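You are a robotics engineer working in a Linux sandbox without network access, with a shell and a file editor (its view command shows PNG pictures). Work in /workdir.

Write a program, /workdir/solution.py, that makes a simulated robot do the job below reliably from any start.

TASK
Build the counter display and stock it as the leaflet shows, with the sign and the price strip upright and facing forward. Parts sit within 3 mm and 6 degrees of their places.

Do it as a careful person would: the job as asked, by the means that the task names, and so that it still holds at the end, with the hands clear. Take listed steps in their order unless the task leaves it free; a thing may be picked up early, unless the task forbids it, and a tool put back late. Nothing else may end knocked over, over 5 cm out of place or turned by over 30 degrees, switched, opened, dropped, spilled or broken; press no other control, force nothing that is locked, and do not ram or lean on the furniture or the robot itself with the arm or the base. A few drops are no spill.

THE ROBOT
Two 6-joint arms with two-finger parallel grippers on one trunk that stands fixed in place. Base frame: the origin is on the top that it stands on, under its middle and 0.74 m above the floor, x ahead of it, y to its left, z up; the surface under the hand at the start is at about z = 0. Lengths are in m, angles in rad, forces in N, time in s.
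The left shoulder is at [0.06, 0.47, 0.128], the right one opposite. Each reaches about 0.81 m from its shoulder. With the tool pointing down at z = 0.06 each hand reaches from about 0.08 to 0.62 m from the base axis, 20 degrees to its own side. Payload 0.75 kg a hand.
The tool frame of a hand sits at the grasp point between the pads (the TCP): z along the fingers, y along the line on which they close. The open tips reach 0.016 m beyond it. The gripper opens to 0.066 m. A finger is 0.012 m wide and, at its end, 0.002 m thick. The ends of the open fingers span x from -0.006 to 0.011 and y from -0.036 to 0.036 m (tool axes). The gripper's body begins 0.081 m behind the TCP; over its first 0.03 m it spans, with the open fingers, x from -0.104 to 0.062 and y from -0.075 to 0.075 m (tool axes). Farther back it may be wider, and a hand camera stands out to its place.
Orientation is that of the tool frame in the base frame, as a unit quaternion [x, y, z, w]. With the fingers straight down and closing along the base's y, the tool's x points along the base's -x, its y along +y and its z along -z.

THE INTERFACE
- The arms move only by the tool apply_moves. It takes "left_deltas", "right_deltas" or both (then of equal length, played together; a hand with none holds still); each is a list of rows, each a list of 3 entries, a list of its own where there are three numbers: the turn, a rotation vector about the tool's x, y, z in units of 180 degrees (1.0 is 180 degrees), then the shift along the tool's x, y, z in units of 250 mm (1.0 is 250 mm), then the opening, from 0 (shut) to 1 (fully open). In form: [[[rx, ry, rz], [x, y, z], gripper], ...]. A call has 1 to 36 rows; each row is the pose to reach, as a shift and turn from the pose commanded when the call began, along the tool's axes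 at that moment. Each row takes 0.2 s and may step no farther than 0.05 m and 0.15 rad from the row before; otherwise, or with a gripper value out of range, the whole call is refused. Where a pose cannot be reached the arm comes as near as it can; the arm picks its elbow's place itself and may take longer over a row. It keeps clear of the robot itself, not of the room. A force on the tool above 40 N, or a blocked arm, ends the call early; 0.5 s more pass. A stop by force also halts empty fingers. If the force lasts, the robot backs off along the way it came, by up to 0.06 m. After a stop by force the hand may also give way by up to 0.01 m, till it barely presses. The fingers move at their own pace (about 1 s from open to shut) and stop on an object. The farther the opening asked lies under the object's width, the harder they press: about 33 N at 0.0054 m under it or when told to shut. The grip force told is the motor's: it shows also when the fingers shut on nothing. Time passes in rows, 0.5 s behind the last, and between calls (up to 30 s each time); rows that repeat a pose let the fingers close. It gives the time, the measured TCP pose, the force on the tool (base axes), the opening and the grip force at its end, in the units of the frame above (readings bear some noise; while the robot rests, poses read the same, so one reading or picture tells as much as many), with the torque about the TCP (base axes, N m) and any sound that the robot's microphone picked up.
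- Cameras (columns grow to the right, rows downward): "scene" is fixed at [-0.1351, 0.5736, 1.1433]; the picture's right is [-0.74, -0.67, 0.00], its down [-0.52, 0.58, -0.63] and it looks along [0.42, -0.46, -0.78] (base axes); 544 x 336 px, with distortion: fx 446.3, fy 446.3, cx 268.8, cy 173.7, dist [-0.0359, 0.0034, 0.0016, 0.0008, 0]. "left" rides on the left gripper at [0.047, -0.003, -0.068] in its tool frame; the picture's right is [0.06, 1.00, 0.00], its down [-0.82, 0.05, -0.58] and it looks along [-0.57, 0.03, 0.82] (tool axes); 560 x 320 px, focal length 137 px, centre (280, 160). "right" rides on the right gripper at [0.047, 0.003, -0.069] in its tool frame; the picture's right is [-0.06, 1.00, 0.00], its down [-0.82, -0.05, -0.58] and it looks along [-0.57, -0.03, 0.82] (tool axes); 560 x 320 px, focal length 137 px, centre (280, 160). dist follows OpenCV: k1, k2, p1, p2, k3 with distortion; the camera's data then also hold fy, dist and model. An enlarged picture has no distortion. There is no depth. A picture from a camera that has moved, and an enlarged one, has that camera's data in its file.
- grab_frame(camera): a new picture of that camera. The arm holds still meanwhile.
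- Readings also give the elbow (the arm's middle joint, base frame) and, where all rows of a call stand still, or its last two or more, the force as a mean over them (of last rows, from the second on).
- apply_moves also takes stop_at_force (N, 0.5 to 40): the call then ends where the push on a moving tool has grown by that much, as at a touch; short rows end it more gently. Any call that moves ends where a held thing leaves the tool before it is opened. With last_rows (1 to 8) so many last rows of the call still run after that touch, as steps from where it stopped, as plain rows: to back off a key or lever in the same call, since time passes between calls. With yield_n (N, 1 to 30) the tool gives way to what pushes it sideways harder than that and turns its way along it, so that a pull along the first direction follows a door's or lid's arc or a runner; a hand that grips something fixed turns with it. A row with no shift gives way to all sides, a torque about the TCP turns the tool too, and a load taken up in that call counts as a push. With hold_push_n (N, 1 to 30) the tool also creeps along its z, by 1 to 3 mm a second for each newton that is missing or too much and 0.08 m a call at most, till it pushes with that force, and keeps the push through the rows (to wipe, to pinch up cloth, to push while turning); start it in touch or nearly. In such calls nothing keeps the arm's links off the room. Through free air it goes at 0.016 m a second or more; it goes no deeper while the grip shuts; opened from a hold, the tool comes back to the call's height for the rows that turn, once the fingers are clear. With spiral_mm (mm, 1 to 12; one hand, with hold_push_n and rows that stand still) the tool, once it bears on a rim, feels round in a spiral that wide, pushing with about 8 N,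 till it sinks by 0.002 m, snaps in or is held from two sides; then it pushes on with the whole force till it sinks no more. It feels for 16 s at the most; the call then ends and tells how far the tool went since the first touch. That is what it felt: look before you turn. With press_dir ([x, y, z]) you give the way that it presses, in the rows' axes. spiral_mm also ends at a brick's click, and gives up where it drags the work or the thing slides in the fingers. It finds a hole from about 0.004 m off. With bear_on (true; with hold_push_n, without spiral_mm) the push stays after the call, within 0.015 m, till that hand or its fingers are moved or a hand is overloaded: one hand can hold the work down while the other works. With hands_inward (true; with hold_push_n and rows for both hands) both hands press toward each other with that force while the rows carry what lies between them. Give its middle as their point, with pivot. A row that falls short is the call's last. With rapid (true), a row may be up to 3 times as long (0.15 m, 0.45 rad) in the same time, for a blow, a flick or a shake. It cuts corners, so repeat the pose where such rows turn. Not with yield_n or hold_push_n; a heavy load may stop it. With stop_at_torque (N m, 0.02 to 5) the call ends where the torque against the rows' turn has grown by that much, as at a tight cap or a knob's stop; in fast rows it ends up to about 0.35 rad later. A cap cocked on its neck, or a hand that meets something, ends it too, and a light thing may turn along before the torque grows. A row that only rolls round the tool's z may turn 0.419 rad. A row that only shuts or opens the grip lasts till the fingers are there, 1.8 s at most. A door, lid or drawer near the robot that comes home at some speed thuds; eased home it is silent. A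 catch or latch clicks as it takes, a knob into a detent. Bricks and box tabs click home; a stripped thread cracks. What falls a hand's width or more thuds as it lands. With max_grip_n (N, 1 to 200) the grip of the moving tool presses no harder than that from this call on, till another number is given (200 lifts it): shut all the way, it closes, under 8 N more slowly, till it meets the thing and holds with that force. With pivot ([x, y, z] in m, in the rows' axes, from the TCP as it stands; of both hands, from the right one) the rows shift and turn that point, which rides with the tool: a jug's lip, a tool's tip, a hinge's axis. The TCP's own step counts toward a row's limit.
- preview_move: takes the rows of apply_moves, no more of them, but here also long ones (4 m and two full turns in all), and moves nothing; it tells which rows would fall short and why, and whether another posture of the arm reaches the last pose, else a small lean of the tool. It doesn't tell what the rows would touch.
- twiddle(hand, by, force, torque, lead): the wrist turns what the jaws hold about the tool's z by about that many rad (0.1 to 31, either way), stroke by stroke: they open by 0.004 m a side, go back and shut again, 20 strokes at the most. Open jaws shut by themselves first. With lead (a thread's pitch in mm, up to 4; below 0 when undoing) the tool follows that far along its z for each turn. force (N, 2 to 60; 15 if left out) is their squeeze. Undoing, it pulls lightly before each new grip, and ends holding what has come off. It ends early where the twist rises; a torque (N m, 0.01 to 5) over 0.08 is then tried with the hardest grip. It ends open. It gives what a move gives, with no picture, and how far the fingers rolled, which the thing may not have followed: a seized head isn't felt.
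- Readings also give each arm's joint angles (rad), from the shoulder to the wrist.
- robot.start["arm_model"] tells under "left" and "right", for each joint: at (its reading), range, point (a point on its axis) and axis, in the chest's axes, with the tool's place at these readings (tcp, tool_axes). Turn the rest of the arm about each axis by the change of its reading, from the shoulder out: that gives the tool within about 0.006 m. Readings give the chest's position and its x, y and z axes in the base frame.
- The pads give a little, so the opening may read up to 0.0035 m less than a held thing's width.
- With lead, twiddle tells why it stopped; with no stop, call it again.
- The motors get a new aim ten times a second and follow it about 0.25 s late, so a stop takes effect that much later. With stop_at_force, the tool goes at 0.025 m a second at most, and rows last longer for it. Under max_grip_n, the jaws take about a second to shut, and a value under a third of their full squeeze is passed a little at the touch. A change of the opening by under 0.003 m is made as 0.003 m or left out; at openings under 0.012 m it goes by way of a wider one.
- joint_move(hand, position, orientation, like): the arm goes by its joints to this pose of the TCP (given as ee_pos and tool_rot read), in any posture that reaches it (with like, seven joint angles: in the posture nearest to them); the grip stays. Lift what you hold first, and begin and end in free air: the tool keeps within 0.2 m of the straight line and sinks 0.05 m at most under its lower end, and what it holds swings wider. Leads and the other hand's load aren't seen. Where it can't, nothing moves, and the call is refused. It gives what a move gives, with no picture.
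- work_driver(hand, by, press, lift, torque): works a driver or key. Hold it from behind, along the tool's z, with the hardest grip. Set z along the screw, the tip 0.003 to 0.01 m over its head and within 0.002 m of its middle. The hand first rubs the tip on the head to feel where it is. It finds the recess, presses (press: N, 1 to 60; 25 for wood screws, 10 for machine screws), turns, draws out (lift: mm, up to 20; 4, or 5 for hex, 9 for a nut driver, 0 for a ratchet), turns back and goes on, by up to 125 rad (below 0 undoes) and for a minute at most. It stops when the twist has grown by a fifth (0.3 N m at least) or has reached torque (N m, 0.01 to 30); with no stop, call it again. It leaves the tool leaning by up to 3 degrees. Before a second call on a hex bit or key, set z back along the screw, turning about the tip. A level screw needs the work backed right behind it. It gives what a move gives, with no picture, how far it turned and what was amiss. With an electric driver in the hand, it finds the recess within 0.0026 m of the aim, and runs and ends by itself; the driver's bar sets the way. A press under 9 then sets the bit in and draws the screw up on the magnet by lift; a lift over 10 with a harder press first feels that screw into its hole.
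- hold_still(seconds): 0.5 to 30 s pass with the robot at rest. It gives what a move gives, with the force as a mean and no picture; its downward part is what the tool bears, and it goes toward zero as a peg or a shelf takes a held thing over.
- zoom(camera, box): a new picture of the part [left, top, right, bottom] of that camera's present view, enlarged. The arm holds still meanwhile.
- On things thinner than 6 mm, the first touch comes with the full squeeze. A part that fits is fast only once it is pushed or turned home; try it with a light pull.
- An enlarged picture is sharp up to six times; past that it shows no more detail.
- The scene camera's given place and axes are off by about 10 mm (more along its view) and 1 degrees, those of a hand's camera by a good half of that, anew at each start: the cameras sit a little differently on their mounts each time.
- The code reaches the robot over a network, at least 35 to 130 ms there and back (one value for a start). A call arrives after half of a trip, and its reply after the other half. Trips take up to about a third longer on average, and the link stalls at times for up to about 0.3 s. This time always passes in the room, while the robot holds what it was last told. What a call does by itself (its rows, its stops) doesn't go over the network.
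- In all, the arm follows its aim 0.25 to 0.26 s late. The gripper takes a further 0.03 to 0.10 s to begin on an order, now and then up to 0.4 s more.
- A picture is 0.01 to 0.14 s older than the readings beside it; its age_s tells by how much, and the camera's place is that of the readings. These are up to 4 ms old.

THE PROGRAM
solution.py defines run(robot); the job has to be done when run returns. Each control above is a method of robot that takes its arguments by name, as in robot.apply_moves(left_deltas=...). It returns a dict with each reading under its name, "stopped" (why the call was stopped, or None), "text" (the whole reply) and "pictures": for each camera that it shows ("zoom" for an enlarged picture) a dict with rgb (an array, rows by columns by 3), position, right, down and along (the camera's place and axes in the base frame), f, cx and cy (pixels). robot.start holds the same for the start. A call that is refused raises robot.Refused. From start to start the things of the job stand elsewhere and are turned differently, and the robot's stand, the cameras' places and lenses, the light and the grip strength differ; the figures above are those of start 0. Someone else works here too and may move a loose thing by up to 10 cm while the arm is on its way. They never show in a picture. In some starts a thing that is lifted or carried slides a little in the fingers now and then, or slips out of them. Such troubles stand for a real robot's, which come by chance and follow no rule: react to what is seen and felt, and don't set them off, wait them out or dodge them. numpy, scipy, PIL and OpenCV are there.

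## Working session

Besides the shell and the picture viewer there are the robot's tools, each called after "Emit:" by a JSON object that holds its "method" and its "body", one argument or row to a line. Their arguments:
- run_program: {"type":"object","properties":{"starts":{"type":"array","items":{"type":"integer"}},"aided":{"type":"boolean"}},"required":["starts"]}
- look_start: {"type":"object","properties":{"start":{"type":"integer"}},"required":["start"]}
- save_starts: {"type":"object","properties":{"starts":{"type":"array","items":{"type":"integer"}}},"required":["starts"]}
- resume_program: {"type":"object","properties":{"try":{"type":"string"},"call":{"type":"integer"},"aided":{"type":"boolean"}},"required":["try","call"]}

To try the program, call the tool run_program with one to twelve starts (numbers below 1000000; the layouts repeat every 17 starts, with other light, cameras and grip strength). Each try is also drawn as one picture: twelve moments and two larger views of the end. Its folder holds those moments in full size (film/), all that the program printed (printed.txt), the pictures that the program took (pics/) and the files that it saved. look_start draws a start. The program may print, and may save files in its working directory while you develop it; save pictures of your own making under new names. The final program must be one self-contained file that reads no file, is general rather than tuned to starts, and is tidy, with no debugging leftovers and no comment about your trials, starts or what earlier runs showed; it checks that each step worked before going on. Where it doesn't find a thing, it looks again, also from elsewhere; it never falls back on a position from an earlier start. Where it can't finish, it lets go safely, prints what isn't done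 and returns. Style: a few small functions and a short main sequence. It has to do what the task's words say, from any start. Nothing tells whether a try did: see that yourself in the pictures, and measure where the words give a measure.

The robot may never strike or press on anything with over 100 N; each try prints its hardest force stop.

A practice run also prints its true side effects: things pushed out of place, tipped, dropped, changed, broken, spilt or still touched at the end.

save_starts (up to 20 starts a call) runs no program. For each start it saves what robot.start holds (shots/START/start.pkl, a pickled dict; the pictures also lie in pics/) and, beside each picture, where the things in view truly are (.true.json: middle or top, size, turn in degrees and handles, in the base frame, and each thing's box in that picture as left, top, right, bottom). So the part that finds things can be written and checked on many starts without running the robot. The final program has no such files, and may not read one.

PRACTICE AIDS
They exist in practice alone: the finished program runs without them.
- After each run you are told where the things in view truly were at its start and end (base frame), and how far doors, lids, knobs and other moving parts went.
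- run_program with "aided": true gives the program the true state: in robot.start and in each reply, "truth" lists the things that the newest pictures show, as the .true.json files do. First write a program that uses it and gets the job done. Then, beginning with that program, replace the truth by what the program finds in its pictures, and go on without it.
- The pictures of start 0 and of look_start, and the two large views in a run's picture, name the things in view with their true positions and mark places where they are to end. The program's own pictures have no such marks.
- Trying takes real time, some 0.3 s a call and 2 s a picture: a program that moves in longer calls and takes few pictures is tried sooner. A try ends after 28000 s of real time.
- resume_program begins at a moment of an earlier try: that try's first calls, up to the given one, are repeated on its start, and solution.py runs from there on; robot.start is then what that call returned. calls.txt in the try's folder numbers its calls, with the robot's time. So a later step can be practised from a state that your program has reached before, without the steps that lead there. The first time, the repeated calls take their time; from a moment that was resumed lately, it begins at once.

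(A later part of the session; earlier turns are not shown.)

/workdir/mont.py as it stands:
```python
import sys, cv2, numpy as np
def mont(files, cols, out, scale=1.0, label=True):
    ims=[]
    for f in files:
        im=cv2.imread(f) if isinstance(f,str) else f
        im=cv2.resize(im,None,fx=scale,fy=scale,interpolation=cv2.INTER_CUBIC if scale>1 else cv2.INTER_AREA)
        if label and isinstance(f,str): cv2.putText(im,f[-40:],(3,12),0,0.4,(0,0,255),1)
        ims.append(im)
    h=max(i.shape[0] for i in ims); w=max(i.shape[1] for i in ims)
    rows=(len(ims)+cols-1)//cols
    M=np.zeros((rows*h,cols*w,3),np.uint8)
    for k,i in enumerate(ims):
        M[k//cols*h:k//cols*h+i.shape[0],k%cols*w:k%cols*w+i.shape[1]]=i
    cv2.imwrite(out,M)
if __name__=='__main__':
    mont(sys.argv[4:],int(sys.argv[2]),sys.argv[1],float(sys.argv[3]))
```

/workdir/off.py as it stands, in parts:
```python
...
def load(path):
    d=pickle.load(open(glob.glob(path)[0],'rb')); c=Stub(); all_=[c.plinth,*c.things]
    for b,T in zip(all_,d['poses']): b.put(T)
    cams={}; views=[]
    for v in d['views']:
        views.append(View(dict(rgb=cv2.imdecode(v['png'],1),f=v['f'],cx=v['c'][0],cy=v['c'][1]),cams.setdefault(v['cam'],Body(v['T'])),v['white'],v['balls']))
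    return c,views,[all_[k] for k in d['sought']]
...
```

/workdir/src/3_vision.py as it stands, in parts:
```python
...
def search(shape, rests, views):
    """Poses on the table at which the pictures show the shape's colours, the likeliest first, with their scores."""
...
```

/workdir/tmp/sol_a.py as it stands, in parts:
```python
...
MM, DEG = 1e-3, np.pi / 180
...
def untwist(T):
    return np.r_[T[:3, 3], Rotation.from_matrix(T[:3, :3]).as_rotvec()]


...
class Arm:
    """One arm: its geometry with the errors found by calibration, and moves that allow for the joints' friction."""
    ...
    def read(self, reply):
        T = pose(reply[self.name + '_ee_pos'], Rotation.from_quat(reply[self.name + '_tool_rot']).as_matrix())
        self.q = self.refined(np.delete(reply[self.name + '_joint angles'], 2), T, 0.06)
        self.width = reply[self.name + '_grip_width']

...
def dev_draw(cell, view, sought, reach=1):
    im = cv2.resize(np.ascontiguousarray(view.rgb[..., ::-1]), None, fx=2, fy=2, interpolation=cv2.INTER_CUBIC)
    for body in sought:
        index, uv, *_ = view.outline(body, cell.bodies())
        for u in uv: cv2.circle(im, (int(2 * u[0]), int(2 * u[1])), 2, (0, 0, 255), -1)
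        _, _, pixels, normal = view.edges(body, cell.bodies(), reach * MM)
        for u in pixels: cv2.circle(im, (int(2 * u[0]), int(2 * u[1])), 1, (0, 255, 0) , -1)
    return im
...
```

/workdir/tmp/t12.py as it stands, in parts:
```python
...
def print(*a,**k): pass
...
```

View /workdir/tmp/a.png

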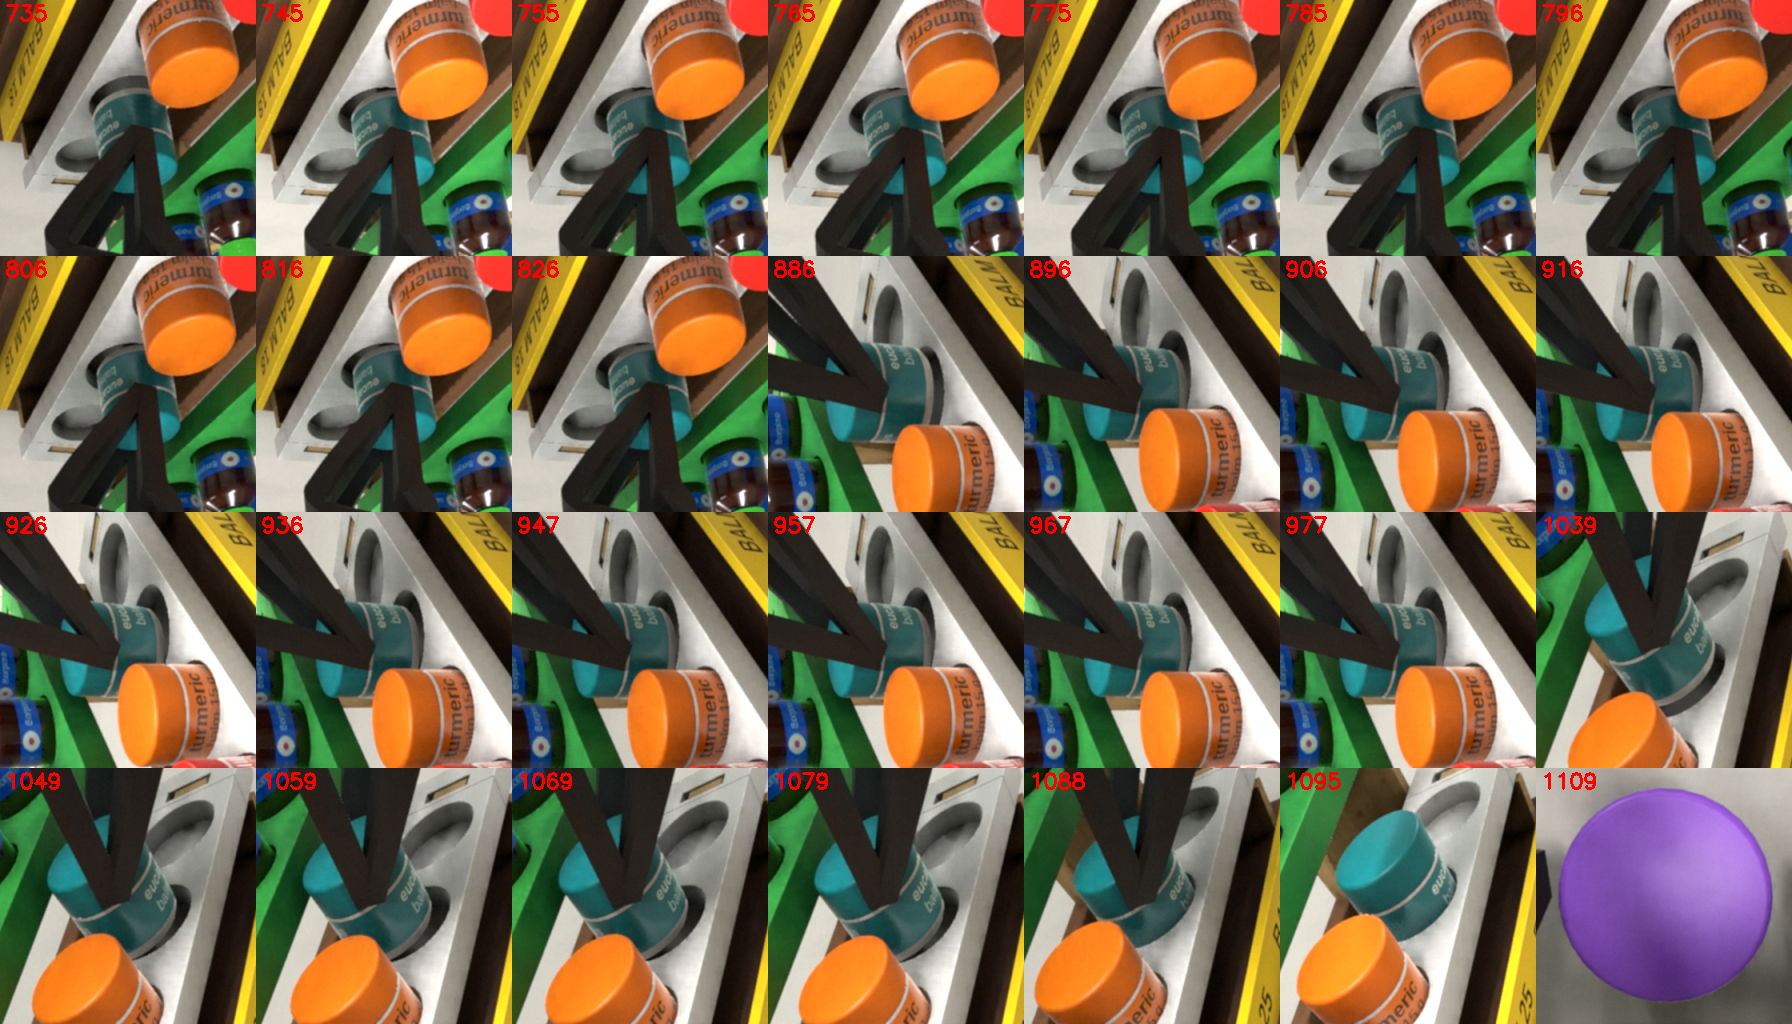

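Emit:
{"method": "run_program", "body": {
  "starts": [127,129,140,141]
}}

```text
start 127: the program ran to its end; ended at 2492 s after 1300 calls; force stops 0; side effects: none; picture: runs/035_start127/film.png
truly, at the start (base frame, m): stepped side middle [0.301, 0.361, 0.076], turned 0.0 degrees; stepped side middle [0.371, 0.361, 0.076], turned 0.0 degrees; blue header sign middle [0.441, 0.365, 0.047], turned -90.0 degrees; yellow price strip middle [0.241, 0.365, 0.022], turned -90.0 degrees; white step board middle [0.124, -0.186, 0.007], turned -38.0 degrees; green step board middle [0.291, -0.21, 0.007], turned -92.0 degrees; red balm jar middle [0.26, -0.368, 0.017], turned -171.0 degrees; sealed spray middle [0.575, 0.062, 0.039], turned 120.0 degrees; orange balm jar middle [0.493, 0.018, 0.017], turned -79.0 degrees; sealed spray middle [0.451, 0.14, 0.039], turned -108.0 degrees; teal balm jar middle [0.355, -0.379, 0.017], turned -12.0 degrees; sealed spray middle [0.422, -0.133, 0.039], turned -179.0 degrees; purple balm jar middle [0.141, 0.129, 0.017], turned -138.0 degrees; sealed spray middle [0.452, -0.336, 0.039], turned 27.0 degrees; black plug middle [0.421, -0.615, 0.007], turned 90.0 degrees; blue coupling middle [0.311, -0.612, 0.008], turned 90.0 degrees
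truly, at the end (base frame, m): stepped side middle [0.332, -0.021, 0.078], turned -90.0 degrees; stepped side middle [0.331, 0.189, 0.078], turned -90.0 degrees; blue header sign middle [0.382, 0.085, 0.153], turned -90.0 degrees; yellow price strip middle [0.256, 0.083, 0.024], turned -90.0 degrees; white step board middle [0.296, 0.084, 0.049], turned -90.0 degrees; green step board middle [0.346, 0.084, 0.089], turned 90.0 degrees; red balm jar middle [0.296, 0.158, 0.064], turned -114.0 degrees; sealed spray middle [0.346, 0.11, 0.126], turned -123.0 degrees; orange balm jar middle [0.297, 0.108, 0.064], turned -160.0 degrees; sealed spray middle [0.346, 0.158, 0.126], turned 0.0 degrees; teal balm jar middle [0.297, 0.06, 0.064], turned -102.0 degrees; sealed spray middle [0.346, 0.059, 0.126], turned -151.0 degrees; purple balm jar middle [0.297, 0.01, 0.064], turned 29.0 degrees; sealed spray middle [0.347, 0.009, 0.126], turned 143.0 degrees; blue coupling middle [0.311, -0.612, 0.008], turned 90.0 degrees; black plug middle [0.421, -0.615, 0.007], turned 90.0 degrees
Trouble: the orange jar is not where it was
Trouble: the teal jar does not go in
Trouble: the teal jar does not go in
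Trouble: there is no clear way for the left arm
Trouble: the teal jar does not go in

start 129: the program ran to its end; ended at 1587 s after 764 calls; force stops 0; side effects: none; picture: runs/035_start129/film.png
truly, at the start (base frame, m): stepped side middle [0.301, 0.261, 0.076], turned 0.0 degrees; stepped side middle [0.371, 0.261, 0.076], turned 0.0 degrees; blue header sign middle [0.441, 0.265, 0.047], turned -90.0 degrees; yellow price strip middle [0.241, 0.265, 0.022], turned -90.0 degrees; white step board middle [0.07, -0.284, 0.007], turned 129.0 degrees; green step board middle [0.286, -0.331, 0.007], turned -94.0 degrees; red balm jar middle [0.365, -0.34, 0.017], turned -98.0 degrees; sealed spray middle [0.452, 0.063, 0.039], turned 11.0 degrees; orange balm jar middle [0.124, -0.015, 0.017], turned -15.0 degrees; sealed spray middle [0.515, -0.054, 0.039], turned -19.0 degrees; teal balm jar middle [0.32, -0.504, 0.017], turned -33.0 degrees; sealed spray middle [0.182, -0.05, 0.039], turned -101.0 degrees; purple balm jar middle [0.445, -0.155, 0.017], turned 60.0 degrees; sealed spray middle [0.418, -0.224, 0.039], turned -84.0 degrees; display plinth middle [0.316, -0.02, 0.01], turned -90.0 degrees; display leaflet middle [0.597, -0.347, 0.133], turned -90.0 degrees
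truly, at the end (base frame, m): stepped side middle [0.327, -0.123, 0.078], turned -90.0 degrees; stepped side middle [0.327, 0.087, 0.078], turned -90.0 degrees; blue header sign middle [0.377, -0.019, 0.153], turned -90.0 degrees; yellow price strip middle [0.252, -0.018, 0.024], turned -90.0 degrees; white step board middle [0.292, -0.017, 0.049], turned -90.0 degrees; green step board middle [0.342, -0.018, 0.089], turned -90.0 degrees; red balm jar middle [0.292, 0.059, 0.064], turned 101.0 degrees; sealed spray middle [0.342, 0.057, 0.126], turned 92.0 degrees; orange balm jar middle [0.292, 0.009, 0.064], turned -115.0 degrees; sealed spray middle [0.343, -0.043, 0.126], turned -10.0 degrees; teal balm jar middle [0.293, -0.042, 0.064], turned 168.0 degrees; sealed spray middle [0.343, 0.008, 0.126], turned 178.0 degrees; purple balm jar middle [0.292, -0.092, 0.064], turned 10.0 degrees; sealed spray middle [0.342, -0.093, 0.126], turned -135.0 degrees; spindle middle [0.436, 0.6, 0.048], turned 90.0 degrees; green crossbar middle [0.336, 0.63, 0.008], turned -86.0 degrees

start 140: the program ran to its end; ended at 1415 s after 724 calls; force stops 0; side effects: none; picture: runs/035_start140/film.png
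truly, at the start (base frame, m): stepped side middle [0.351, 0.211, 0.076], turned 0.0 degrees; stepped side middle [0.421, 0.211, 0.076], turned 0.0 degrees; blue header sign middle [0.491, 0.215, 0.047], turned -90.0 degrees; yellow price strip middle [0.291, 0.215, 0.022], turned -90.0 degrees; white step board middle [0.221, -0.371, 0.007], turned 118.0 degrees; green step board middle [0.35, -0.35, 0.007], turned -89.0 degrees; red balm jar middle [0.497, -0.102, 0.017], turned 94.0 degrees; sealed spray middle [0.462, -0.315, 0.039], turned -71.0 degrees; orange balm jar middle [0.561, 0.075, 0.017], turned -52.0 degrees; sealed spray middle [0.162, -0.171, 0.039], turned 55.0 degrees; teal balm jar middle [0.476, -0.537, 0.017], turned 114.0 degrees; sealed spray middle [0.465, -0.372, 0.039], turned 14.0 degrees; purple balm jar middle [0.487, -0.237, 0.017], turned 168.0 degrees; sealed spray middle [0.48, -0.428, 0.039], turned -142.0 degrees; display plinth middle [0.366, -0.07, 0.01], turned -90.0 degrees
truly, at the end (base frame, m): stepped side middle [0.379, -0.175, 0.078], turned -90.0 degrees; stepped side middle [0.377, 0.035, 0.078], turned -90.0 degrees; blue header sign middle [0.427, -0.069, 0.153], turned -90.0 degrees; yellow price strip middle [0.302, -0.072, 0.024], turned -90.0 degrees; white step board middle [0.343, -0.071, 0.049], turned -90.0 degrees; green step board middle [0.393, -0.07, 0.089], turned -90.0 degrees; red balm jar middle [0.343, 0.005, 0.064], turned 28.0 degrees; sealed spray middle [0.393, -0.044, 0.126], turned -18.0 degrees; orange balm jar middle [0.343, -0.046, 0.064], turned 21.0 degrees; sealed spray middle [0.392, 0.005, 0.126], turned -171.0 degrees; teal balm jar middle [0.343, -0.095, 0.064], turned -132.0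 degrees; sealed spray middle [0.393, -0.094, 0.126], turned 158.0 degrees; purple balm jar middle [0.343, -0.145, 0.064], turned 120.0 degrees; sealed spray middle [0.393, -0.144, 0.126], turned -18.0 degrees; green crossbar middle [0.386, 0.58, 0.008], turned -86.0 degrees; spindle middle [0.486, 0.55, 0.048], turned 90.0 degrees

start 141: the program ran to its end; ended at 1392 s after 681 calls; force stops 0; side effects: none; picture: runs/035_start141/film.png
truly, at the start (base frame, m): stepped side middle [0.301, 0.311, 0.076], turned 0.0 degrees; stepped side middle [0.371, 0.311, 0.076], turned 0.0 degrees; blue header sign middle [0.441, 0.315, 0.047], turned -90.0 degrees; yellow price strip middle [0.241, 0.315, 0.022], turned -90.0 degrees; white step board middle [0.228, -0.301, 0.007], turned -77.0 degrees; green step board middle [0.329, -0.25, 0.007], turned -85.0 degrees; red balm jar middle [0.386, -0.446, 0.017], turned 161.0 degrees; sealed spray middle [0.099, 0.021, 0.039], turned 112.0 degrees; orange balm jar middle [0.509, 0.109, 0.017], turned -7.0 degrees; sealed spray middle [0.453, -0.071, 0.039], turned -133.0 degrees; teal balm jar middle [0.128, -0.262, 0.017], turned -40.0 degrees; sealed spray middle [0.487, 0.045, 0.039], turned 16.0 degrees; purple balm jar middle [0.404, -0.266, 0.017], turned -166.0 degrees; sealed spray middle [0.586, 0.052, 0.039], turned -62.0 degrees; display leaflet middle [0.549, -0.329, 0.133], turned -88.0 degrees; display plinth middle [0.316, 0.03, 0.01], turned -90.0 degrees
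truly, at the end (base frame, m): stepped side middle [0.327, -0.075, 0.078], turned -90.0 degrees; stepped side middle [0.328, 0.135, 0.078], turned -90.0 degrees; blue header sign middle [0.377, 0.03, 0.153], turned -90.0 degrees; yellow price strip middle [0.252, 0.03, 0.024], turned -90.0 degrees; white step board middle [0.292, 0.03, 0.049], turned -90.0 degrees; green step board middle [0.341, 0.029, 0.089], turned -90.0 degrees; red balm jar middle [0.292, 0.105, 0.064], turned -86.0 degrees; sealed spray middle [0.341, 0.105, 0.126], turned -145.0 degrees; orange balm jar middle [0.292, 0.054, 0.064], turned 106.0 degrees; sealed spray middle [0.341, -0.046, 0.126], turned -90.0 degrees; teal balm jar middle [0.292, 0.005, 0.064], turned 163.0 degrees; sealed spray middle [0.342, 0.053, 0.126], turned 138.0 degrees; purple balm jar middle [0.292, -0.045, 0.064], turned -103.0 degrees; sealed spray middle [0.341, 0.003, 0.126], turned 11.0 degrees; spindle middle [0.436, 0.65, 0.048], turned 90.0 degrees; green crossbar middle [0.336, 0.68, 0.008], turned -86.0 degrees
```

```bash
cd /workdir && cp -r src old/src_12; L=runs/035_start127/log.txt; head -3 $L; n=$(grep -n "== teal" $L | head -1 | cut -d: -f1); sed -n "$n,$((n+60))p" $L | cut -c1-150 | grep -v "held [1-9]"; grep -n "Trouble" $L; grep -B14 "orange jar is not where" $L | cut -c1-120
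```

```text
   3 plinth 0.3
   9 plinth 0.45
  10 cal left 0.89 [0.1 -0.4 7.4 | 0.4 -0.6 -0.5]
 231 == teal jar right 0.52 direct 0.52 tilt -20 [ 0.  0. 25.] None
 249 == orange jar left 1.56 direct 3.42 tilt -30 [ 0.  0. 25.] [0.145 0.038 0.   ]
 263 pick look 0.01 [0.0 0.0 0.0 | -0.0 -0.0 -0.0]
 263 pick look 0.01 [12.0 0.0 -0.0 | -0.0 -0.0 -0.0]
 263 pick look 0.01 [-12.0 -0.0 0.0 | -0.0 -0.0 -0.0]
 263 pick look 0.01 [0.0 12.0 0.0 | -0.0 -0.0 -0.0]
 263 pick look 0.01 [-0.0 -12.0 -0.0 | -0.0 -0.0 -0.0]
 263       #001pick
 263 Trouble: the orange jar is not where it was
 337       #002survey
 340    seek right side 0.3 0.59 [0.304 0.363 0.005]
 341    seek right side 0.31 0.58 [0.304 0.36  0.004]
 343    seek left side 0.3 0.71 [0.374 0.359 0.005]
 343    seek white board 0.3 0.58 [ 0.099 -0.18   0.001]
 344    seek white board 0.33 0.58 [ 0.096 -0.18   0.   ]
 345    seek green board 0.3 0.81 [ 0.265 -0.212  0.001]
 345    seek price strip 0.3 0.29 [0.245 0.367 0.004]
 346    seek price strip 0.16 0.06 [0.25  0.351 0.002]
 347    seek price strip 0.15 0.06 [0.25  0.371 0.002]
 347    seek price strip 0.14 0.08 [0.218 0.392 0.002]
 347    seek price strip 0.14 0.03 [0.25  0.331 0.002]
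 347    seek sign 0.3 0.66 [0.445 0.357 0.003]
 348    seek spray 0.3 0.5 [0.443 0.129 0.001]
 349    seek spray 0.52 0.5 [0.444 0.128 0.   ]
 350    seek spray 0.3 0.43 [0.563 0.045 0.   ]
 351    seek spray 0.5 0.43 [0.564 0.048 0.   ]
 353    seek spray 0.3 0.34 [ 0.4   -0.142  0.   ]
 354    seek spray 0.5 0.33 [ 0.4  -0.14  0.  ]
 355    seek spray 0.3 0.41 [ 0.42  -0.347  0.   ]
 356    seek spray 0.48 0.44 [ 0.42  -0.348  0.   ]
 357    seek red jar 0.3 0.57 [ 0.225 -0.369  0.   ]
 358    seek red jar 0.56 0.57 [ 0.224 -0.368  0.   ]
 360    seek orange jar 0.3 0.0 [0.478 0.005 0.   ]
 361    seek orange jar 0.37 0.72 [ 0.428 -0.008  0.   ]
 361    seek teal jar 0.3 0.66 [ 0.32  -0.385  0.   ]
 362    seek purple jar 0.3 0.82 [0.132 0.134 0.   ]
 365   at right side (array([-0.015,  0.282,  0.076]), 'up 1.00')
 365   at left side (array([0.055, 0.282, 0.076]), 'up 1.00')
 365   at white board (array([-0.194, -0.266,  0.008]), 'up 1.00')
 365   at green board (array([-0.026, -0.29 ,  0.007]), 'up 1.00')
 365   at price strip (array([-0.074,  0.286,  0.022]), 'up 1.00')
 365   at sign (array([0.126, 0.286, 0.045]), 'up 1.00')
 365   at spray (array([0.136, 0.06 , 0.038]), 'up 1.00')
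 365   at spray (array([ 0.26 , -0.019,  0.037]), 'up 1.00')
 365   at spray (array([ 0.106, -0.214,  0.037]), 'up 1.00')
 365   at spray (array([ 0.135, -0.418,  0.037]), 'up 1.00')
 365   at red jar (array([-0.058, -0.45 ,  0.016]), 'up 1.00')
 365   at orange jar (array([ 0.127, -0.081,  0.015]), 'up 1.00')
 365   at teal jar (array([ 0.037, -0.46 ,  0.016]), 'up 1.00')
 365   at purple jar (array([-0.175,  0.049,  0.017]), 'up 1.00')
 365   leaflet [ 0.179 -0.328]
 367 == purple jar left 0.17 direct 0.17 tilt -20 [ 0.  0. 25.] None
 369 == teal jar right 0.52 direct 0.52 tilt -20 [ 0.  0. 25.] None
 375 == orange jar right 1.56 direct 2.78 tilt -20 [ 0.  0. 25.] [0.129 0.038 0.   ]
 395 pick look 0.98 [1.3 0.3 1.6 | -0.0 0.0 -0.0]
 395       #003pick
 397 pick look 0.98 [-0.0 0.1 -0.0 | -0.0 0.0 0.0]
 397       #004pick
 398 pick look 0.98 [0.0 0.0 -0.2 | -0.0 0.0 0.0]
 398       #005pick
 401 grip 0.0344 [1.1 0.0 -1.9 | -0.1 -0.0 0.2]
105: 263 Trouble: the orange jar is not where it was
561:1520 Trouble: the teal jar does not go in
656:1822 Trouble: the teal jar does not go in
657:1850 Trouble: there is no clear way for the left arm
754:2165 Trouble: the teal jar does not go in
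 225   at red jar (array([-0.057, -0.449,  0.016]), 'up 1.00')
 225   at orange jar (array([ 0.177, -0.062,  0.017]), 'up 1.00')
 225   at teal jar (array([ 0.038, -0.46 ,  0.016]), 'up 1.00')
 225   at purple jar (array([-0.175,  0.049,  0.017]), 'up 1.00')
 225   leaflet [ 0.18  -0.324]
 228 == purple jar left 0.17 direct 0.17 tilt -20 [ 0.  0. 25.] None
 231 == teal jar right 0.52 direct 0.52 tilt -20 [ 0.  0. 25.] None
 249 == orange jar left 1.56 direct 3.42 tilt -30 [ 0.  0. 25.] [0.145 0.038 0.   ]
 263 pick look 0.01 [0.0 0.0 0.0 | -0.0 -0.0 -0.0]
 263 pick look 0.01 [12.0 0.0 -0.0 | -0.0 -0.0 -0.0]
 263 pick look 0.01 [-12.0 -0.0 0.0 | -0.0 -0.0 -0.0]
 263 pick look 0.01 [0.0 12.0 0.0 | -0.0 -0.0 -0.0]
 263 pick look 0.01 [-0.0 -12.0 -0.0 | -0.0 -0.0 -0.0]
 263       #001pick
 263 Trouble: the orange jar is not where it was
```

```bash
cd /workdir && L=runs/035_start127/log.txt; sed -n "490,530p" $L | cut -c1-230 | grep -v "held [1-9]"; python3 - <<'E'
exec(open('off.py').read())
import re
L=open('runs/035_start127/log.txt').read().split('\n')[:560]
tag=[re.search('#(\w+)',l)[1] for l in L if '#' in l][-4]
c,views,sought=load('runs/035_start127/%s.pkl'%tag); print(tag,[getattr(b,'name','') for b in sought])
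ims=[cv2.resize(np.clip(dev_draw(c,v,sought,1.5)*1.5,0,255).astype(np.uint8),(896,512),interpolation=cv2.INTER_AREA) for v in views]
cv2.imwrite('tmp/a.png',np.vstack([np.hstack(ims[i:i+2]) for i in range(0,len(ims),2)]))
E
```

```text
1330 pick look 0.98 [2.5 1.3 2.5 | -0.0 0.0 -0.0]
1330       #116pick
1331 pick look 0.98 [0.1 -0.2 -0.1 | 0.0 -0.0 0.0]
1331       #117pick
1332 pick look 0.98 [0.0 0.1 -0.2 | 0.0 -0.0 -0.0]
1332       #118pick
1333 grip 0.0349 [-0.6 -0.1 1.4 | 0.1 0.0 0.0]
1334   held 0 [0.1 0.2 -1.1 | -0.0 0.8 0.0] teal jar 0.86 
1334       #119fit
1344   held 0 [0.3 0.1 0.2 | 0.1 -0.5 -0.0] teal jar 0.95 
1344       #120fit
1355   held 0 [0.3 0.2 0.1 | 0.3 -0.7 0.2] teal jar 0.74  plinth 0.50 [-1.2 -0.6 -0.0 | -0.0 0.0 0.0] right side 0.69  left side 0.70  white board 0.63  green board 0.71  price strip 0.60  sign 0.38 
1355       #121fit
1355 heights 15.5 16.0 [-2.5 0.4 15.8 | 0.6 -0.7 0.2]
1360 peck [0.4 -0.5 3.1 | -0.1 0.1 0.1] [-1.0 -1.1 -0.9 | -0.2 0.2 -0.0]
1362 peck [-0.3 0.7 1.4 | 0.1 0.1 -0.4] [-0.6 -1.2 -0.8 | -0.2 0.1 0.1]
1366 peck [0.4 0.5 3.3 | -0.1 -0.1 -0.2] [-1.2 -0.5 -0.8 | -0.1 0.4 -0.1]
1370   held 0 [0.5 0.4 0.6 | 0.4 -0.6 0.1] teal jar 0.79  plinth 0.47 [-0.6 0.1 -0.0 | -0.0 -0.0 0.1] right side 0.27  left side 0.70  white board 0.65  green board 0.72  price strip 0.63  sign 0.36 
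1370       #122fit
1370 heights 9.8 10.0 [-5.1 1.5 9.9 | 0.3 0.1 -0.1]
1375 peck [-0.4 -1.8 3.7 | -0.3 -0.0 -0.2] [-1.3 -1.0 -0.6 | -0.1 0.5 0.1]
1378 peck [1.0 0.3 2.2 | 0.1 -0.0 0.1] [0.4 1.1 -0.3 | 0.1 0.1 0.2]
1380 peck [1.6 0.7 0.6 | 0.3 -0.4 -0.0] [-1.0 -0.6 -0.7 | 0.2 0.5 0.6]
1385   held 0 [0.4 0.1 -0.0 | 0.1 -0.4 -0.0] teal jar 0.83  plinth 0.51 [0.3 -0.0 -0.0 | -0.0 -0.0 0.1] right side 0.39  left side 0.73  white board 0.68  green board 0.73  price strip 0.60  sign 0.38 
1385       #123fit
1385 heights 9.5 9.7 [-4.4 1.0 9.6 | 0.1 0.4 0.5]
1390 peck [2.8 1.8 1.3 | 0.3 -0.2 0.3] [0.2 -0.8 -0.7 | 0.1 0.4 0.0]
1393 peck [1.0 -1.1 5.4 | -0.1 0.4 0.1] [2.8 -1.3 -1.7 | -0.5 -0.1 -0.1]
1396 peck [1.1 0.3 -0.1 | -0.0 -0.4 -0.0] [-0.9 -0.1 -0.5 | -0.1 0.3 0.0]
1401   held 0 [-0.1 0.0 0.2 | 0.0 -0.1 -0.0] teal jar 0.80  plinth 0.47 [-0.0 -0.2 -0.0 | -0.0 -0.0 0.0] right side 0.30  left side 0.71  white board 0.69  green board 0.74  price strip 0.55  sign 0.39 
1401       #124fit
1401 heights 9.8 10.1 [-5.2 1.2 9.9 | -0.1 0.5 0.1]
1407 peck [1.8 0.7 1.3 | -0.2 -0.1 -0.6] [0.9 0.3 -0.5 | 0.0 0.4 -0.0]
1410 peck [0.2 -0.6 3.8 | 0.1 -0.1 -0.1] [-1.0 -0.4 -0.5 | 0.1 0.3 0.2]
1413 peck [1.0 -0.2 3.4 | -0.0 -0.2 -0.2] [-1.4 1.1 0.1 | -0.0 0.6 0.1]
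1418   held 0 [-0.1 -0.1 -0.1 | -0.1 0.3 -0.0] teal jar 0.82  plinth 0.43 [0.1 0.1 -0.0 | -0.0 -0.0 0.0] right side 0.32  left side 0.68  white board 0.72  green board 0.73  price strip 0.57  sign 0.38 
1418       #125fit
1418 heights 9.7 10.4 [-5.5 2.7 10.0 | -0.1 1.2 0.2]
1425 peck [0.2 -0.5 0.7 | 0.1 -0.3 0.2] [-1.9 -1.5 -0.6 | 0.1 0.7 0.6]
1429 peck [-0.4 1.8 3.6 | 0.0 0.1 -0.0] [-1.6 1.8 -0.1 | -0.2 0.5 0.0]
1432 peck [-1.4 1.8 -0.2 | 0.3 0.1 -0.2] [-1.8 0.9 -0.2 | 0.1 0.5 0.1]
127fit ['teal jar', '', 'right side', 'left side', 'white board', 'green board', 'price strip', 'sign']<stdin>:4: SyntaxWarning: invalid escape sequence '\w'
```

View /workdir/tmp/a.png

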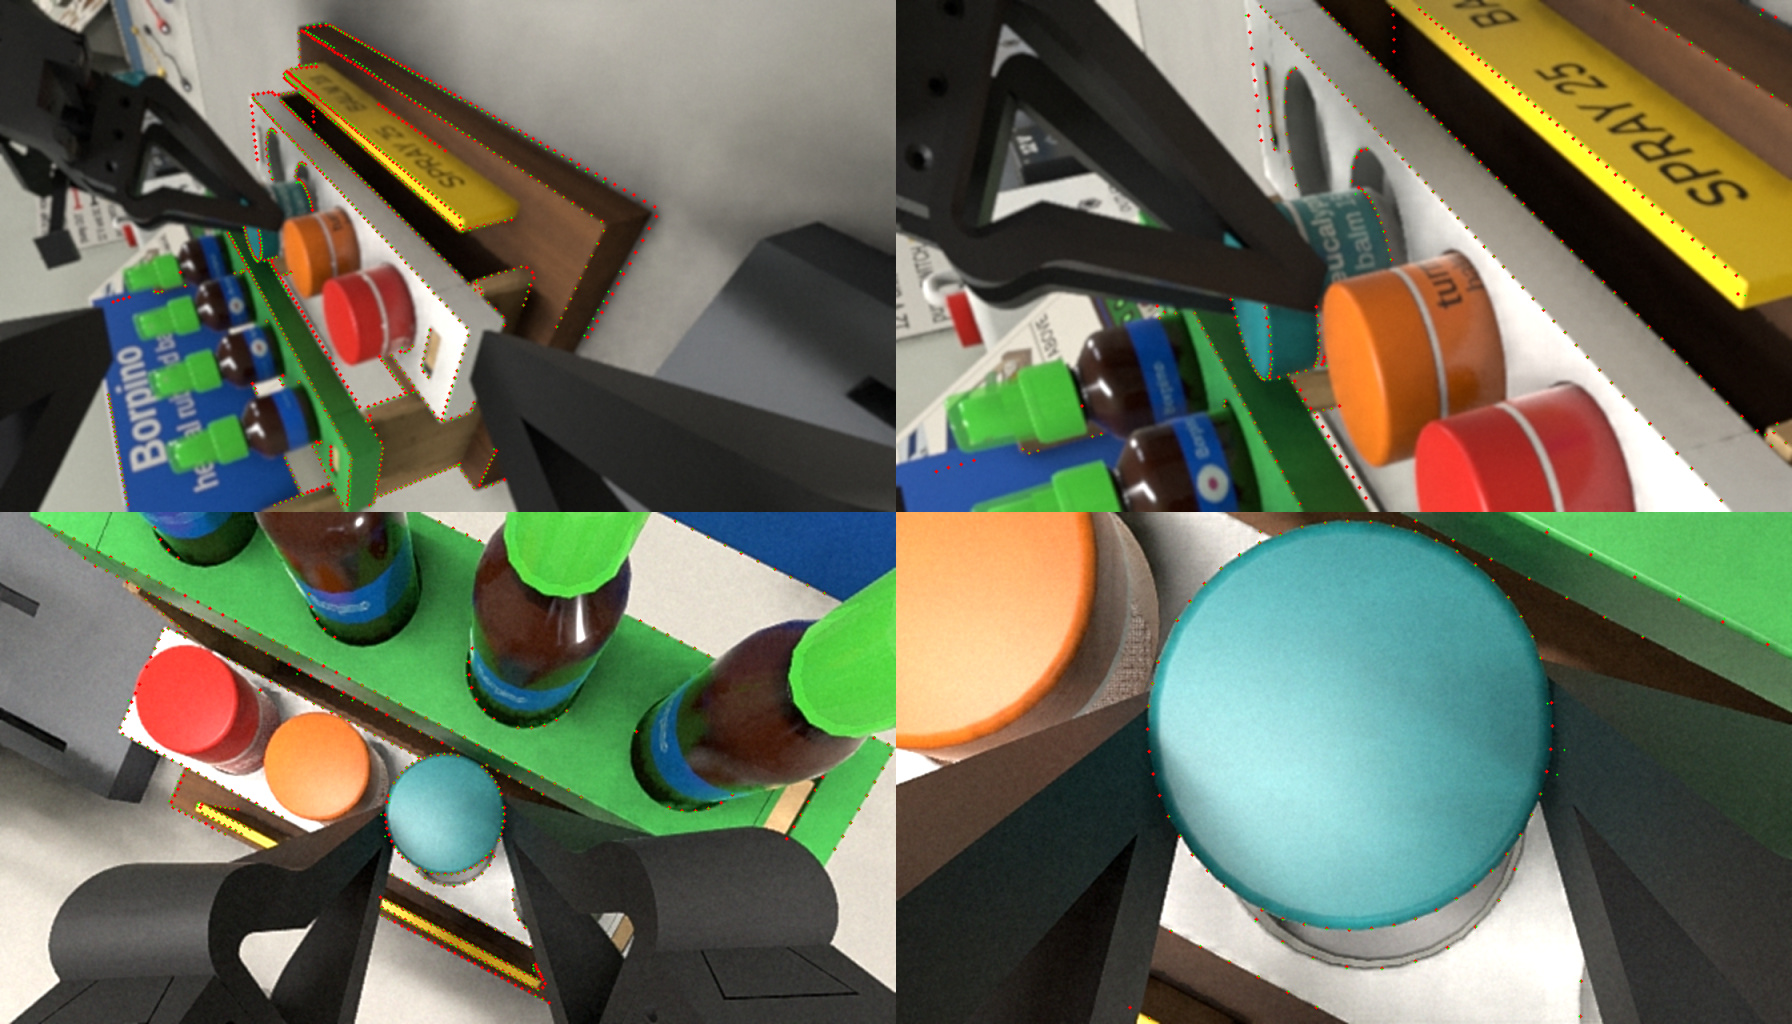

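```bash
cd /workdir && python3 - <<'E'
import pickle,glob,numpy as np
np.set_printoptions(precision=2,suppress=True,linewidth=200)
for r in sorted(glob.glob('runs/035_*')+glob.glob('runs/028_*')):
    M=pickle.load(open(r+'/dev.pkl','rb')); o=[]
    for a in ('left','right'):
        J=np.array([m['jump'] for m in M if m['arm']=='look'+a]); n=np.linalg.norm(J[:,:3],axis=1)*1000
        o+=[a,np.percentile(n,[50,90,100]),(J.mean(0)*[1e3,1e3,1e3,57,57,57])]
    print(r[5:],*o)
M=pickle.load(open('runs/035_start127/dev.pkl','rb'))
k=[i for i,m in enumerate(M) if m['arm']=='lookright' and np.linalg.norm(m['jump'][:3])>0.002]
print(len(k),k[:40])
np.set_printoptions(precision=4)
for m in M[k[3]-6:k[3]+9]:
    print(m['arm'],m['q'],m.get('jump',np.zeros(0))*1000,m.get('aim',''))
E
```

```text
028_start112 left [0.26 1.29 2.79] [ 0.06  0.07  0.08 -0.02 -0.    0.  ] right [0.26 0.87 4.89] [-0.21 -0.01  0.17 -0.   -0.05  0.01]
028_start113 left [0.29 0.7  2.62] [ 0.11  0.06  0.13 -0.03  0.03  0.01] right [0.38 1.13 3.73] [ 0.05  0.07  0.12 -0.01  0.02 -0.  ]
028_start114 left [0.25 1.   2.61] [-0.03  0.09 -0.08 -0.02 -0.04  0.01] right [0.31 1.01 3.84] [-0.15  0.04  0.1  -0.01 -0.06  0.03]
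028_start115 left [0.8  1.44 3.34] [ 0.21 -0.27  0.16  0.08  0.09  0.04] right [0.66 1.34 2.93] [ 0.28 -0.2   0.1   0.08  0.08 -0.02]
028_start116 left [0.4  0.95 3.91] [ 0.19  0.04  0.1  -0.01  0.05  0.03] right [0.41 0.91 3.67] [ 0.2   0.    0.1  -0.01  0.06 -0.04]
028_start117 left [0.24 0.56 2.95] [ 0.11  0.01  0.06 -0.01  0.03  0.  ] right [0.26 0.48 2.16] [ 0.12  0.04  0.06 -0.01  0.03 -0.01]
028_start118 left [0.44 0.99 2.67] [-0.03  0.06  0.14 -0.03  0.05  0.03] right [0.45 1.38 4.37] [ 0.23  0.04  0.13 -0.02  0.06 -0.02]
028_start119 left [0.33 1.29 3.44] [ 0.13  0.04  0.07 -0.01  0.04  0.04] right [0.35 0.84 3.5 ] [ 0.12  0.02  0.04 -0.01  0.03 -0.01]
028_start120 left [0.36 1.12 4.26] [0.28 0.01 0.04 0.01 0.07 0.02] right [0.44 0.92 2.61] [ 0.16  0.09  0.09 -0.01  0.05 -0.01]
028_start121 left [0.39 0.81 2.79] [-0.08 -0.09  0.07  0.04 -0.02  0.02] right [0.33 0.62 4.09] [-0.06 -0.13  0.12  0.06 -0.02  0.02]
028_start122 left [0.26 0.56 2.  ] [-0.03 -0.06  0.08  0.03 -0.03  0.01] right [0.21 1.06 2.97] [-0.04 -0.06  0.05  0.02 -0.03  0.  ]
028_start123 left [0.36 1.6  3.52] [ 0.07  0.19  0.14 -0.04  0.   -0.01] right [0.25 0.86 3.74] [ 0.06  0.13  0.1  -0.04 -0.   -0.02]
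035_start127 left [0.28 0.7  2.81] [ 0.13 -0.06  0.09  0.02  0.05  0.03] right [1.32 3.63 4.47] [1.21 0.18 0.32 0.05 0.09 0.  ]
035_start129 left [0.3  1.25 3.06] [ 0.01  0.02  0.03  0.01 -0.03  0.01] right [0.35 0.95 3.58] [-0.13 -0.11  0.14  0.05 -0.04  0.03]
035_start140 left [0.34 1.31 3.79] [ 0.04 -0.13  0.14  0.02 -0.02  0.02] right [0.25 0.85 3.13] [-0.06 -0.08  0.08  0.03 -0.03  0.  ]
035_start141 left [0.25 0.97 3.37] [-0.06 -0.03  0.07  0.01 -0.03  0.01] right [0.24 0.94 3.92] [-0.16 -0.1   0.1   0.04 -0.04  0.01]
82 [33, 37, 39, 41, 47, 49, 53, 74, 76, 78, 80, 82, 86, 98, 100, 102, 106, 176, 204, 219, 224, 228, 236, 244, 253, 256, 361, 377, 379, 381, 385, 387, 392, 399, 404, 408, 410, 412, 416, 418]
lookright [1.1192 0.0871 1.6194 0.0019 0.8912 0.9807] [-0.0827 -0.0287  0.5087  0.4866 -0.093  -0.917 ] 
right [ 0.7616  0.3437  1.3701  0.5971  1.1924 -2.9438] [] [ 0.7603  0.3386  1.3613  0.6043  1.1911 -2.9471]
lookright [ 0.7587  0.3499  1.3618  0.5978  1.1911 -2.9457] [ 2.488   0.4298 -0.1598  1.2859  4.215  -0.4943] 
right [ 1.27    0.031   2.0332 -0.6299  0.3604 -2.6017] [] [ 1.2735 -0.0028  2.029  -0.6275  0.3623 -2.603 ]
lookright [ 1.2667  0.0333  2.0278 -0.6317  0.3573 -2.6043] [ 2.398   1.3232  0.6613 -1.0909  5.1417  0.4179] 
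right [ 1.2817  0.0555  1.6945 -0.3116  0.8288 -0.9619] [] [ 1.284   0.053   1.6811 -0.3159  0.833  -0.948 ]
lookright [ 1.2748  0.0561  1.6928 -0.3137  0.8269 -0.9637] [ 2.9107 -1.9256  0.3907  3.845   3.5989  0.3333] 
right [0.6635 0.5132 1.1401 0.6893 1.4308 1.7052] [] [0.6611 0.5104 1.1245 0.6977 1.4351 1.7139]
lookright [0.6646 0.5158 1.1331 0.6917 1.4317 1.7064] [ 1.6212  0.5312 -0.1668 -1.3392  3.0006 -1.7602] 
right [1.0418 0.1046 1.9251 0.3398 0.4241 1.5809] [] [1.048  0.0638 1.9269 0.3251 0.419  1.5916]
lookright [1.0427 0.1021 1.9234 0.3403 0.4237 1.5803] [ 0.934   1.2273  0.4054 -0.7973  1.4519 -1.8818] 
right [ 0.4871  0.1963  1.27   -0.2408  1.9107 -1.0208] [] [ 0.4828  0.195   1.2552 -0.2442  1.9146 -1.0245]
lookright [ 0.4809  0.1966  1.2679 -0.2435  1.9097 -1.0268] [ 1.9751 -1.4959 -0.0699  2.5304  0.2741  1.902 ] 
right [ 1.0477 -0.1746  1.8362 -0.4133  1.5621 -0.7981] [] [ 1.0545 -0.206   1.8388 -0.4171  1.5617 -0.7947]
lookright [ 1.0464 -0.1808  1.8392 -0.4184  1.5602 -0.803 ] [ 2.3538 -1.7135  0.1953  3.6913  2.0985  1.7167] 
```

```bash
cd /workdir && python3 - <<'E'
exec(open('off.py').read())
np.set_printoptions(precision=2)
rows=[]
for n in sorted(int(p.split('/')[1]) for p in glob.glob('shots/*/start.pkl')):
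    class R: pass
    r=R(); r.start=pickle.load(open('shots/%d/start.pkl'%n,'rb')); arms=[Arm(r,'left'),Arm(r,'right')]
    rows.append((n,[a.mount for a in arms],[a.camera_shift[:3,3]*1000 for a in arms],[a.q-np.delete(r.start['arm_model'][a.name]['at'],2) for a in arms],[r.start['pictures'][a.name].get('age_s') for a in arms]))
print(r.start['arm_model']['left']['at'],r.start['left_joint angles'],r.start['pictures']['left'].keys())
med=[np.median([untwist(r[1][k])[3:] for r in rows],0) for k in (0,1)]
for n,M,S,dq,age in rows:
    d=[(untwist(M[k])[3:]-med[k])/DEG for k in (0,1)]
    if max(map(norm,d))>0.07: print(n,*d,*S,np.abs(dq).max()*1000,age)
print(np.percentile([norm(untwist(r[1][k])[3:]-med[k])/DEG for r in rows for k in (0,1)],[50,75,90,100]))
E
cat runs/035_start127/pics/000_right.json; echo; cat runs/035_start127/pics/002_right.json; echo;  cat runs/033_start127/pics/003_right.json
```

```text
[0.9074, 0.31538, 0.0, 1.11945, 0.00035, 1.71897, 0.90617] [0.908, 0.316, 0.0, 1.119, 0.0, 1.719, 0.906] dict_keys(['position', 'right', 'down', 'along', 'f', 'cx', 'cy', 'age_s', 'rgb'])
0 [-0.06  0.03  0.01] [-0.07  0.02  0.02] [-0.25 -0.19  0.01] [-1.99  0.04  0.22] 0.9233017385129605 [0.021, 0.017]
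1 [-0.03 -0.03 -0.07] [-0.03 -0.06 -0.08] [-0.2  -0.46  0.52] [-1.82 -0.37  0.81] 1.2731186570270683 [0.032, 0.018]
3 [ 0.01 -0.04 -0.04] [ 0.03 -0.1   0.  ] [-0.55 -0.06  0.26] [-1.53  0.73  0.45] 1.3458179368990297 [0.041, 0.043]
4 [ 0.11 -0.07  0.  ] [ 0.13 -0.08 -0.01] [-0.4  -0.28  0.32] [-1.52  0.37  0.5 ] 1.0810817951871776 [0.026, 0.05]
5 [ 0.08 -0.01 -0.04] [ 0.07 -0.05 -0.05] [-0.26 -0.2   0.07] [-1.26  0.79  0.33] 0.7628609689612764 [0.029, 0.029]
6 [ 0.   -0.05  0.12] [ 0.   -0.07  0.11] [0.16 0.01 0.12] [ 1.25 -0.14  0.22] 0.8362158140571463 [0.108, 0.11]
8 [0.09 0.   0.01] [0.09 0.   0.01] [ 0.37 -0.19  0.24] [ 0.19 -1.68  0.46] 0.6524252490250904 [0.117, 0.123]
9 [-0.05 -0.06  0.09] [-0.03 -0.06  0.07] [-0.34  0.11  0.09] [-0.43  1.06  0.52] 0.8033297124030447 [0.017, 0.044]
10 [ 0.09  0.03 -0.  ] [ 0.07 -0.   -0.01] [-0.21  0.07  0.41] [-0.23  1.03  0.33] 0.7826941281651179 [0.034, 0.036]
13 [ 0.08  0.08 -0.02] [ 0.09  0.06 -0.03] [ 0.25 -0.26  0.25] [-0.9  -1.    0.42] 0.6097864286274967 [0.019, 0.02]
15 [-0.09 -0.06  0.01] [-0.07 -0.06  0.01] [0.16 0.04 0.22] [-0.83  0.8   0.32] 0.6118772388494786 [0.032, 0.025]
57 [-0.05 -0.06 -0.  ] [-0.03 -0.08 -0.02] [0.32 0.18 0.1 ] [ 1.28 -0.87  0.37] 1.0552019728273798 [0.051, 0.025]
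70 [-0.07  0.   -0.08] [-0.06 -0.01 -0.07] [-0.23 -0.37 -0.13] [-1.12 -0.79  0.42] 0.8414952799922215 [0.027, 0.031]
77 [-0.07 -0.02 -0.01] [-0.08 -0.04 -0.01] [-0.21  0.22 -0.02] [-0.31  1.77  0.29] 0.8813303708372633 [0.041, 0.033]
83 [-0.18  0.1   0.03] [-0.16  0.11  0.04] [ 0.21 -0.35  0.11] [-0.45 -1.46  0.48] 0.8901043486623239 [0.037, 0.043]
127 [-0.13 -0.04 -0.03] [-0.14 -0.03 -0.02] [ 0.24 -0.26  0.14] [ 1.55 -1.77  1.79] 1.199436620046318 [0.038, 0.032]
129 [-0.    0.12 -0.12] [-0.01  0.09 -0.12] [-0.31 -0.16  0.28] [-0.87  0.54  0.15] 0.7464053894761622 [0.019, 0.049]
136 [0.06 0.02 0.08] [0.04 0.02 0.07] [-0.17  0.05 -0.04] [-0.74  1.02  0.16] 0.9506914487260598 [0.037, 0.035]
137 [-0.09 -0.08  0.  ] [-0.07 -0.11  0.02] [-0.9  -0.27  1.76] [ 0.61 -1.99  0.29] 0.9304058965912132 [0.049, 0.017]
139 [-0.2  -0.04 -0.04] [-0.2  -0.08 -0.  ] [-0.12  0.06  0.06] [-0.82  0.89  0.24] 0.5518217189810655 [0.087, 0.078]
141 [ 0.02  0.08 -0.03] [-0.    0.07 -0.03] [0.03 0.25 0.11] [0.95 1.32 0.25] 0.6490476201740369 [0.041, 0.033]
143 [0.08 0.06 0.04] [0.08 0.04 0.03] [ 0.01 -0.25  0.38] [-1.47 -0.9   0.3 ] 0.7221623752868833 [0.043, 0.038]
144 [0.02 0.1  0.03] [0.04 0.09 0.04] [ 0.03 -0.15  0.08] [-0.95 -0.85  0.29] 1.0472819887098022 [0.05, 0.021]
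149 [0.01 0.18 0.  ] [0.02 0.14 0.01] [0.11 0.16 0.16] [ 1.26 -0.54  0.14] 1.2218670721646507 [0.097, 0.109]
150 [0.01 0.01 0.09] [0.02 0.02 0.08] [ 0.35 -0.06  0.36] [ 1.33 -0.41  0.34] 0.7171836541615129 [0.035, 0.04]
152 [ 0.01 -0.06 -0.06] [ 0.03 -0.08 -0.07] [0.25 0.2  0.12] [1.43 0.88 0.09] 0.8070464068373869 [0.046, 0.034]
[0.09 0.11 0.15 0.21]
{"position": [0.3482, -0.466, 0.2721], "right": [0.0559, 0.9984, -0.0015], "down": [0.8206, -0.0452, 0.5697], "along": [0.5687, -0.0331, -0.8219], "f": 137.3, "cx": 280.0, "cy": 160.0, "age_s": 0.032}
{"position": [0.3482, -0.4662, 0.2721], "right": [0.0559, 0.9984, -0.0028], "down": [0.8206, -0.0443, 0.5698], "along": [0.5688, -0.0341, -0.8218], "f": 137.3, "cx": 280.0, "cy": 160.0, "age_s": 0.026}
{"position": [0.3482, -0.4662, 0.2721], "right": [0.0558, 0.9984, -0.0029], "down": [0.8206, -0.0441, 0.5699], "along": [0.5689, -0.0342, -0.8217], "f": 137.3, "cx": 280.0, "cy": 160.0, "age_s": 0.04}
```

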